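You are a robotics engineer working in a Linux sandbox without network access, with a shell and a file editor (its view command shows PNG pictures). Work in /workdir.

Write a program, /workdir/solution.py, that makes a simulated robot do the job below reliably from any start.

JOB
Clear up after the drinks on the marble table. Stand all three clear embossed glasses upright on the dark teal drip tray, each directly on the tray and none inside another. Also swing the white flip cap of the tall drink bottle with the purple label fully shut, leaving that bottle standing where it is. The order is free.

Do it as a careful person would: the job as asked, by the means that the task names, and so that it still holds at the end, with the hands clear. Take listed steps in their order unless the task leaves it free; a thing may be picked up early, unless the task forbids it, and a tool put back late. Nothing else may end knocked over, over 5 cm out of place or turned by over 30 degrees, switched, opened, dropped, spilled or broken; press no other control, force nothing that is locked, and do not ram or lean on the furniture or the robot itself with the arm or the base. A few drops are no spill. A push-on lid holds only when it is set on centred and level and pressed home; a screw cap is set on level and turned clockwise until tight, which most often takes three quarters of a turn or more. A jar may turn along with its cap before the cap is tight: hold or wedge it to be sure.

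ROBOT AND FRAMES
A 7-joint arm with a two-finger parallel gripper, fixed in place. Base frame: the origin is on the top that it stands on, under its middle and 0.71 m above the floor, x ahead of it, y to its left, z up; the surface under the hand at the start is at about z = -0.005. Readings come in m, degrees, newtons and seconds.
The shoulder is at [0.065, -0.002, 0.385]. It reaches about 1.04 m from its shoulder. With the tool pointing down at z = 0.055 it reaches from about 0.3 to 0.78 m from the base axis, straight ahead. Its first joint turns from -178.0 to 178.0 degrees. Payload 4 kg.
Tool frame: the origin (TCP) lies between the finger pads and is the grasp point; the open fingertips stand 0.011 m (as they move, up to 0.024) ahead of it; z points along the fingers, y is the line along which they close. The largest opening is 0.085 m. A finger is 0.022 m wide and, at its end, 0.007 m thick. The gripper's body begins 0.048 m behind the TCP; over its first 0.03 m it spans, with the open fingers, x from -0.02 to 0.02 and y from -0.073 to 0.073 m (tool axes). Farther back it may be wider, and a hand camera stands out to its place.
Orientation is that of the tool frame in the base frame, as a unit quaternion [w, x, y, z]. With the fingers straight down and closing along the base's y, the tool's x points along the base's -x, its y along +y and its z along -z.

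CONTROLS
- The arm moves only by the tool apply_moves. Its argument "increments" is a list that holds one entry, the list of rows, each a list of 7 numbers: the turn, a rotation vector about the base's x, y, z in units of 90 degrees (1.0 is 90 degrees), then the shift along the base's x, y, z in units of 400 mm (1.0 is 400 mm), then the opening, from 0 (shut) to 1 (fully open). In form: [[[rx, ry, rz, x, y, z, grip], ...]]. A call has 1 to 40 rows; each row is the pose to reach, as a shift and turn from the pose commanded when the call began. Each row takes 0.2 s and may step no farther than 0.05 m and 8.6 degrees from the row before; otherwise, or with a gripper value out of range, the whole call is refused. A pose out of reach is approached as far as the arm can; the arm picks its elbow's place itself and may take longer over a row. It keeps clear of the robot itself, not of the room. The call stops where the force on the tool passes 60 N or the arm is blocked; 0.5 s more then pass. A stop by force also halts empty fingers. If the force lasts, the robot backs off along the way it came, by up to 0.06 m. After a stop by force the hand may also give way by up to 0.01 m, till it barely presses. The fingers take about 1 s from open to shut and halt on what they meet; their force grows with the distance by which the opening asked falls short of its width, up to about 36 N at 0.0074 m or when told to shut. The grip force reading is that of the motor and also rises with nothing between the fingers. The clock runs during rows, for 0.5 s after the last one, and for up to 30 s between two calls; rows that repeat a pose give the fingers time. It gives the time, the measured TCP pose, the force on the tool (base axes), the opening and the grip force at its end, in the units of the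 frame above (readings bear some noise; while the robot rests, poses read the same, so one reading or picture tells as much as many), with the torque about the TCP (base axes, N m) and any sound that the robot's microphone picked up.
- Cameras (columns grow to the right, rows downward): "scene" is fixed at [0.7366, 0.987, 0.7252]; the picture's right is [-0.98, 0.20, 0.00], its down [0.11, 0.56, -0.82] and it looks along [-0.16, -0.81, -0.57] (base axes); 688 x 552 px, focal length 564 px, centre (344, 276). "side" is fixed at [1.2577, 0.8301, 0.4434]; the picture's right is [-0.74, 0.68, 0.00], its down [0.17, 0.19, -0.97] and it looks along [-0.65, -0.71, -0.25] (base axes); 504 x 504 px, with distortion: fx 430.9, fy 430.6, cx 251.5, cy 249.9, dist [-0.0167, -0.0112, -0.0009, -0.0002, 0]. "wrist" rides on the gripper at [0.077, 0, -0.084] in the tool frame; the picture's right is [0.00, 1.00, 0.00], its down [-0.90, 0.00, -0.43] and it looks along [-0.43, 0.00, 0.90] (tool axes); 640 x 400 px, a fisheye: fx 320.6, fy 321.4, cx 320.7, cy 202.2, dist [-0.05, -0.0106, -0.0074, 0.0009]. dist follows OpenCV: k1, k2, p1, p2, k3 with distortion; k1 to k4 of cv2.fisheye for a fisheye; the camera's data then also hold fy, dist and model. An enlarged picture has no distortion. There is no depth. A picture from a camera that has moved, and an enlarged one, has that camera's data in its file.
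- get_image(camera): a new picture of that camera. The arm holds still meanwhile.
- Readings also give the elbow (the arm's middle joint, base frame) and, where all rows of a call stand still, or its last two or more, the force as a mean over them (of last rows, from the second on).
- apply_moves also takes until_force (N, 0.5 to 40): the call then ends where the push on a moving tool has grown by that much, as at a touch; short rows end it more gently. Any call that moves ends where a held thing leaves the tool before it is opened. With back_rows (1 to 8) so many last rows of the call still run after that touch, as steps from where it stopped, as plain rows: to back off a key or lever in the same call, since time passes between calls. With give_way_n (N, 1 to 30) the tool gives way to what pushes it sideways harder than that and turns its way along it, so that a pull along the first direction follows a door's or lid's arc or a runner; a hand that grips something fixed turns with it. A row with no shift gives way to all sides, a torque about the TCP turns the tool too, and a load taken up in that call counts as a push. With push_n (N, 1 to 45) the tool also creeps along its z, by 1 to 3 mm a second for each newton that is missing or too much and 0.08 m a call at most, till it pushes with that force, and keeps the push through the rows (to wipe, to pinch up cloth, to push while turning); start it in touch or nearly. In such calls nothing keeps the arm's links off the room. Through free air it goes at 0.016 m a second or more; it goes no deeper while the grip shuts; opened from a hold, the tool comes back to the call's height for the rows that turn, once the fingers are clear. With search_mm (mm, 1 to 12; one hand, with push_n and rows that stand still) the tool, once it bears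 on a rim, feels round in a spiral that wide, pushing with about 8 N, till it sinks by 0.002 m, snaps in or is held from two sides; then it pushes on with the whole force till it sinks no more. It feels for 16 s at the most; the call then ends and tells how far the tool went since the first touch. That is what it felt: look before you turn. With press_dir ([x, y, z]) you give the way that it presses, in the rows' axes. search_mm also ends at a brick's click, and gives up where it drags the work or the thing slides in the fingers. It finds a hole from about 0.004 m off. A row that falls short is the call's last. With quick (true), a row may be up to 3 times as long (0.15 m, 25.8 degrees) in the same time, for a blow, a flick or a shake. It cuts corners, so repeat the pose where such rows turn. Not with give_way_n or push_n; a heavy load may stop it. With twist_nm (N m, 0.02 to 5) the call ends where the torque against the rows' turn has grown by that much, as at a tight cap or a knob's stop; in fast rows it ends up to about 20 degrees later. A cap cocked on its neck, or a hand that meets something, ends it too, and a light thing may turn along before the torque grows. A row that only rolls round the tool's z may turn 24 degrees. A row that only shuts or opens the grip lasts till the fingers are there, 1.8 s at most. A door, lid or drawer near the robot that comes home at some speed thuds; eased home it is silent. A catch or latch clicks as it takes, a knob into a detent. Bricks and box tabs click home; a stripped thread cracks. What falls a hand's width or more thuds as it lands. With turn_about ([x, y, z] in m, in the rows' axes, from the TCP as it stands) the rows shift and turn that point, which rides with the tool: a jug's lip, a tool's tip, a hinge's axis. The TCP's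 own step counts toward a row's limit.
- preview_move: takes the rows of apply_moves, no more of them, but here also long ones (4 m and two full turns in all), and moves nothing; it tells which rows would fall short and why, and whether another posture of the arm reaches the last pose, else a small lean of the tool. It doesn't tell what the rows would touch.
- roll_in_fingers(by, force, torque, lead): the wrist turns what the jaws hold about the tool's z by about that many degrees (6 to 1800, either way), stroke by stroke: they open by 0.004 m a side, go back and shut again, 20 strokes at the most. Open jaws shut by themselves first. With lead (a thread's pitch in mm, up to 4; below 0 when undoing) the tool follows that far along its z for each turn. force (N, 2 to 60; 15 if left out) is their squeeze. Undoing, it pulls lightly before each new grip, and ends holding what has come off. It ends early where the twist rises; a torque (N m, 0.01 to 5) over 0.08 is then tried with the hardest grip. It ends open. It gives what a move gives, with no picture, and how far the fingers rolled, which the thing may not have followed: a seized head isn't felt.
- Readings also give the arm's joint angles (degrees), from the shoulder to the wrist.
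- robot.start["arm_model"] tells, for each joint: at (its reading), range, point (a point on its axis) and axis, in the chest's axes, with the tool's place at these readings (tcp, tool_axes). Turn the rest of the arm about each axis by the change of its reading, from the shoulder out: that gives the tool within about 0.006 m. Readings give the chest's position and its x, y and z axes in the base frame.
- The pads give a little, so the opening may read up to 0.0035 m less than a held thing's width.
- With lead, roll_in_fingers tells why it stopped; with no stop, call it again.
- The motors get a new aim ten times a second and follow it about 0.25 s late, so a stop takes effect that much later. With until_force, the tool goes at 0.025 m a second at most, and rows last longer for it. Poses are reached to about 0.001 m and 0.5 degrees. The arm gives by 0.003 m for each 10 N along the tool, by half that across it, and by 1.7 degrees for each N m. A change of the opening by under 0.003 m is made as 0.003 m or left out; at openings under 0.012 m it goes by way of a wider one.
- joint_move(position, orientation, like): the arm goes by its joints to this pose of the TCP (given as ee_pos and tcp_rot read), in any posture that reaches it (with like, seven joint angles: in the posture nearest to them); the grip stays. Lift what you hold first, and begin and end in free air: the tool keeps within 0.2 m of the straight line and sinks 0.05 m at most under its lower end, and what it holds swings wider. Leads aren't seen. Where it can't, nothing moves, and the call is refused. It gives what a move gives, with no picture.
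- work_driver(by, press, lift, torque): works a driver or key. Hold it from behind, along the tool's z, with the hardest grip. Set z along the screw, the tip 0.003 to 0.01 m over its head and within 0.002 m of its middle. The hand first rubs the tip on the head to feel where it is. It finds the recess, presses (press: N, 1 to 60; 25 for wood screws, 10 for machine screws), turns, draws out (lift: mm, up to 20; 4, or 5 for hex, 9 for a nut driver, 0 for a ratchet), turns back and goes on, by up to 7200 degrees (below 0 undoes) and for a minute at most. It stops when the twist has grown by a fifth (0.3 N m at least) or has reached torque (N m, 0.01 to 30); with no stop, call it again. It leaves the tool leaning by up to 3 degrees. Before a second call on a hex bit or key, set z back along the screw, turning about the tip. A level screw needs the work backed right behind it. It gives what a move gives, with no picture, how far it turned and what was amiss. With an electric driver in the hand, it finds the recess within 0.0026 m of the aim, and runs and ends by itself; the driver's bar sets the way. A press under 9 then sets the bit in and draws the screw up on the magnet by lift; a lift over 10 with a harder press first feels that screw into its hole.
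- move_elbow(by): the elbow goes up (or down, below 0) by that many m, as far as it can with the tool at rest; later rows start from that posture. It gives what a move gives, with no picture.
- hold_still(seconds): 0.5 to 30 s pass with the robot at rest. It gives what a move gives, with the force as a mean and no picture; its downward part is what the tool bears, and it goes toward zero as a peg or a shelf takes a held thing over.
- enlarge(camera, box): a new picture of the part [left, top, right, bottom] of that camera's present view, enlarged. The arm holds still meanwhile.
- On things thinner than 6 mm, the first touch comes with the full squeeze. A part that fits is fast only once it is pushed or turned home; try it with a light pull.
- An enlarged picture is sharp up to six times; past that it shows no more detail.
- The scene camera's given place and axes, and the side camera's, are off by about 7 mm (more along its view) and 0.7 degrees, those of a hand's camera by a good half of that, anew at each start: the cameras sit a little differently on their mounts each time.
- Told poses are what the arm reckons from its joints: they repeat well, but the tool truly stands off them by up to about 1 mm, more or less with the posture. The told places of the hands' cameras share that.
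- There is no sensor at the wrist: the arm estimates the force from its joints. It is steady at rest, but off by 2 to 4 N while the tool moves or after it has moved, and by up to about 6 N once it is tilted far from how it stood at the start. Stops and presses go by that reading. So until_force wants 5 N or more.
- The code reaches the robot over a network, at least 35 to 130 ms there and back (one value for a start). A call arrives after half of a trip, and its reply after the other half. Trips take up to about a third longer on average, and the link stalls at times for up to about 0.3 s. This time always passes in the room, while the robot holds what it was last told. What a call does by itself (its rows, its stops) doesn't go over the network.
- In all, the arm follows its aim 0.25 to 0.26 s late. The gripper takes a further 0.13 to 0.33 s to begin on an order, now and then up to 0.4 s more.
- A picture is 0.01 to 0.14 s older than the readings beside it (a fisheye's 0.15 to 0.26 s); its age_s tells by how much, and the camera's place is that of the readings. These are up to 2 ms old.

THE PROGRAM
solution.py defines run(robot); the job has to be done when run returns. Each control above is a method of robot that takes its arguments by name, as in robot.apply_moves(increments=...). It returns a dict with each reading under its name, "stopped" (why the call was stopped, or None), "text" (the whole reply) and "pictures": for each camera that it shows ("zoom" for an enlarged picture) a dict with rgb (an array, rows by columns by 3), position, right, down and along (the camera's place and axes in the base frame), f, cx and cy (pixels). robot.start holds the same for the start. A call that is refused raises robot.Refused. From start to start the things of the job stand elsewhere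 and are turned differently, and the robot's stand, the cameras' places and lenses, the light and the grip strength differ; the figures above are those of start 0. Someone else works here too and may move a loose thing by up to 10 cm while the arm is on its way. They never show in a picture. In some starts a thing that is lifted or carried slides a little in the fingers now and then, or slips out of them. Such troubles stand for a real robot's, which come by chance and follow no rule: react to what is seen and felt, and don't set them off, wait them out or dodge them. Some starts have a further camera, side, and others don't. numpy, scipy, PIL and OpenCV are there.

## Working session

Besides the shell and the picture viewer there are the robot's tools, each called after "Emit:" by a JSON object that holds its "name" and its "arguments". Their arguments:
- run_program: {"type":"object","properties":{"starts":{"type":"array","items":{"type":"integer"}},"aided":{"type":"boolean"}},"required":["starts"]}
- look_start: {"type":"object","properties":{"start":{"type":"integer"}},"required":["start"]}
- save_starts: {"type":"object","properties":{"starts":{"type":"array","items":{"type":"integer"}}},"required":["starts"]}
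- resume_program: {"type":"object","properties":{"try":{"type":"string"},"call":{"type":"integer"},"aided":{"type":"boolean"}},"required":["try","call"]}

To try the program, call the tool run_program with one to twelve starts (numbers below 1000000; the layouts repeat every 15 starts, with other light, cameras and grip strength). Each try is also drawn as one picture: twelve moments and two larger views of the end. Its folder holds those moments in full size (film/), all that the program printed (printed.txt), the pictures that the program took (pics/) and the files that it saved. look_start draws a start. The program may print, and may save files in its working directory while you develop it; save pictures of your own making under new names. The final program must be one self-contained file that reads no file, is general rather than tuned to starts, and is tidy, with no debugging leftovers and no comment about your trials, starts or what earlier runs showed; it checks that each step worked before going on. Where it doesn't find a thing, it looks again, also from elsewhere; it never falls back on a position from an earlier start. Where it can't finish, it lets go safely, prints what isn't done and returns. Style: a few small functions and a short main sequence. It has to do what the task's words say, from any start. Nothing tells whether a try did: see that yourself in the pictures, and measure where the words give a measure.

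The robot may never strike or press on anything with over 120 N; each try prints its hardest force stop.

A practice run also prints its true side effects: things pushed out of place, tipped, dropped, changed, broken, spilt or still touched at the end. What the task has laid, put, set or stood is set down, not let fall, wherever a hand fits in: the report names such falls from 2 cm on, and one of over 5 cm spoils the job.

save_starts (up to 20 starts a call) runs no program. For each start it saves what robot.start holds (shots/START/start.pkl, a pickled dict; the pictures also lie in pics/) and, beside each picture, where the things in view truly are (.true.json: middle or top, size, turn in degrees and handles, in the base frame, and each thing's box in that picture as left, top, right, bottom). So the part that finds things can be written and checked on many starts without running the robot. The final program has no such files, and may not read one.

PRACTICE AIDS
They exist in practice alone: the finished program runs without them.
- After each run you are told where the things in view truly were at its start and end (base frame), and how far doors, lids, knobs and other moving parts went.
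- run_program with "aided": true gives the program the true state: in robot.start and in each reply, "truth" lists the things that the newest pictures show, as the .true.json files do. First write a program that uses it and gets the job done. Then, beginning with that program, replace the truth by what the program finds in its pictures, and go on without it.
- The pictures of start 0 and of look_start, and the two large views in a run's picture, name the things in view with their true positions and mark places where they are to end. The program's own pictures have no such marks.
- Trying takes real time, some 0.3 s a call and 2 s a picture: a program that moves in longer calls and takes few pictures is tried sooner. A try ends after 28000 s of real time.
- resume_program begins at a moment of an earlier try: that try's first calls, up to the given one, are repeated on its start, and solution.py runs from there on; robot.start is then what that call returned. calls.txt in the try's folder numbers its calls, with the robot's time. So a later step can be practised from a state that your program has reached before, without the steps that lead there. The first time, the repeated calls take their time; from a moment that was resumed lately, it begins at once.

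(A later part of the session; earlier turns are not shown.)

View /workdir/dev/ends.png

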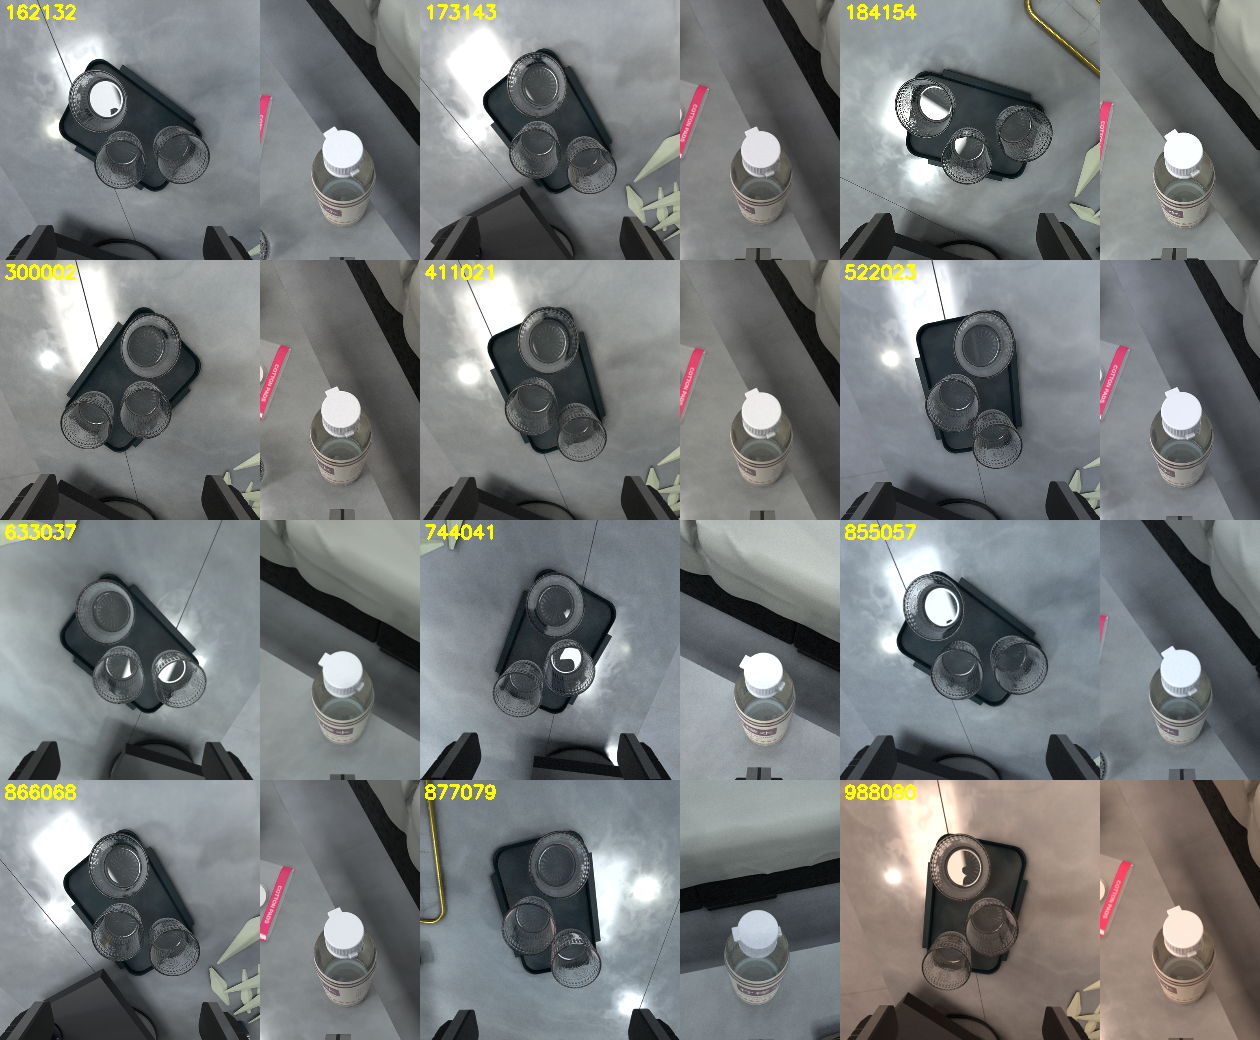

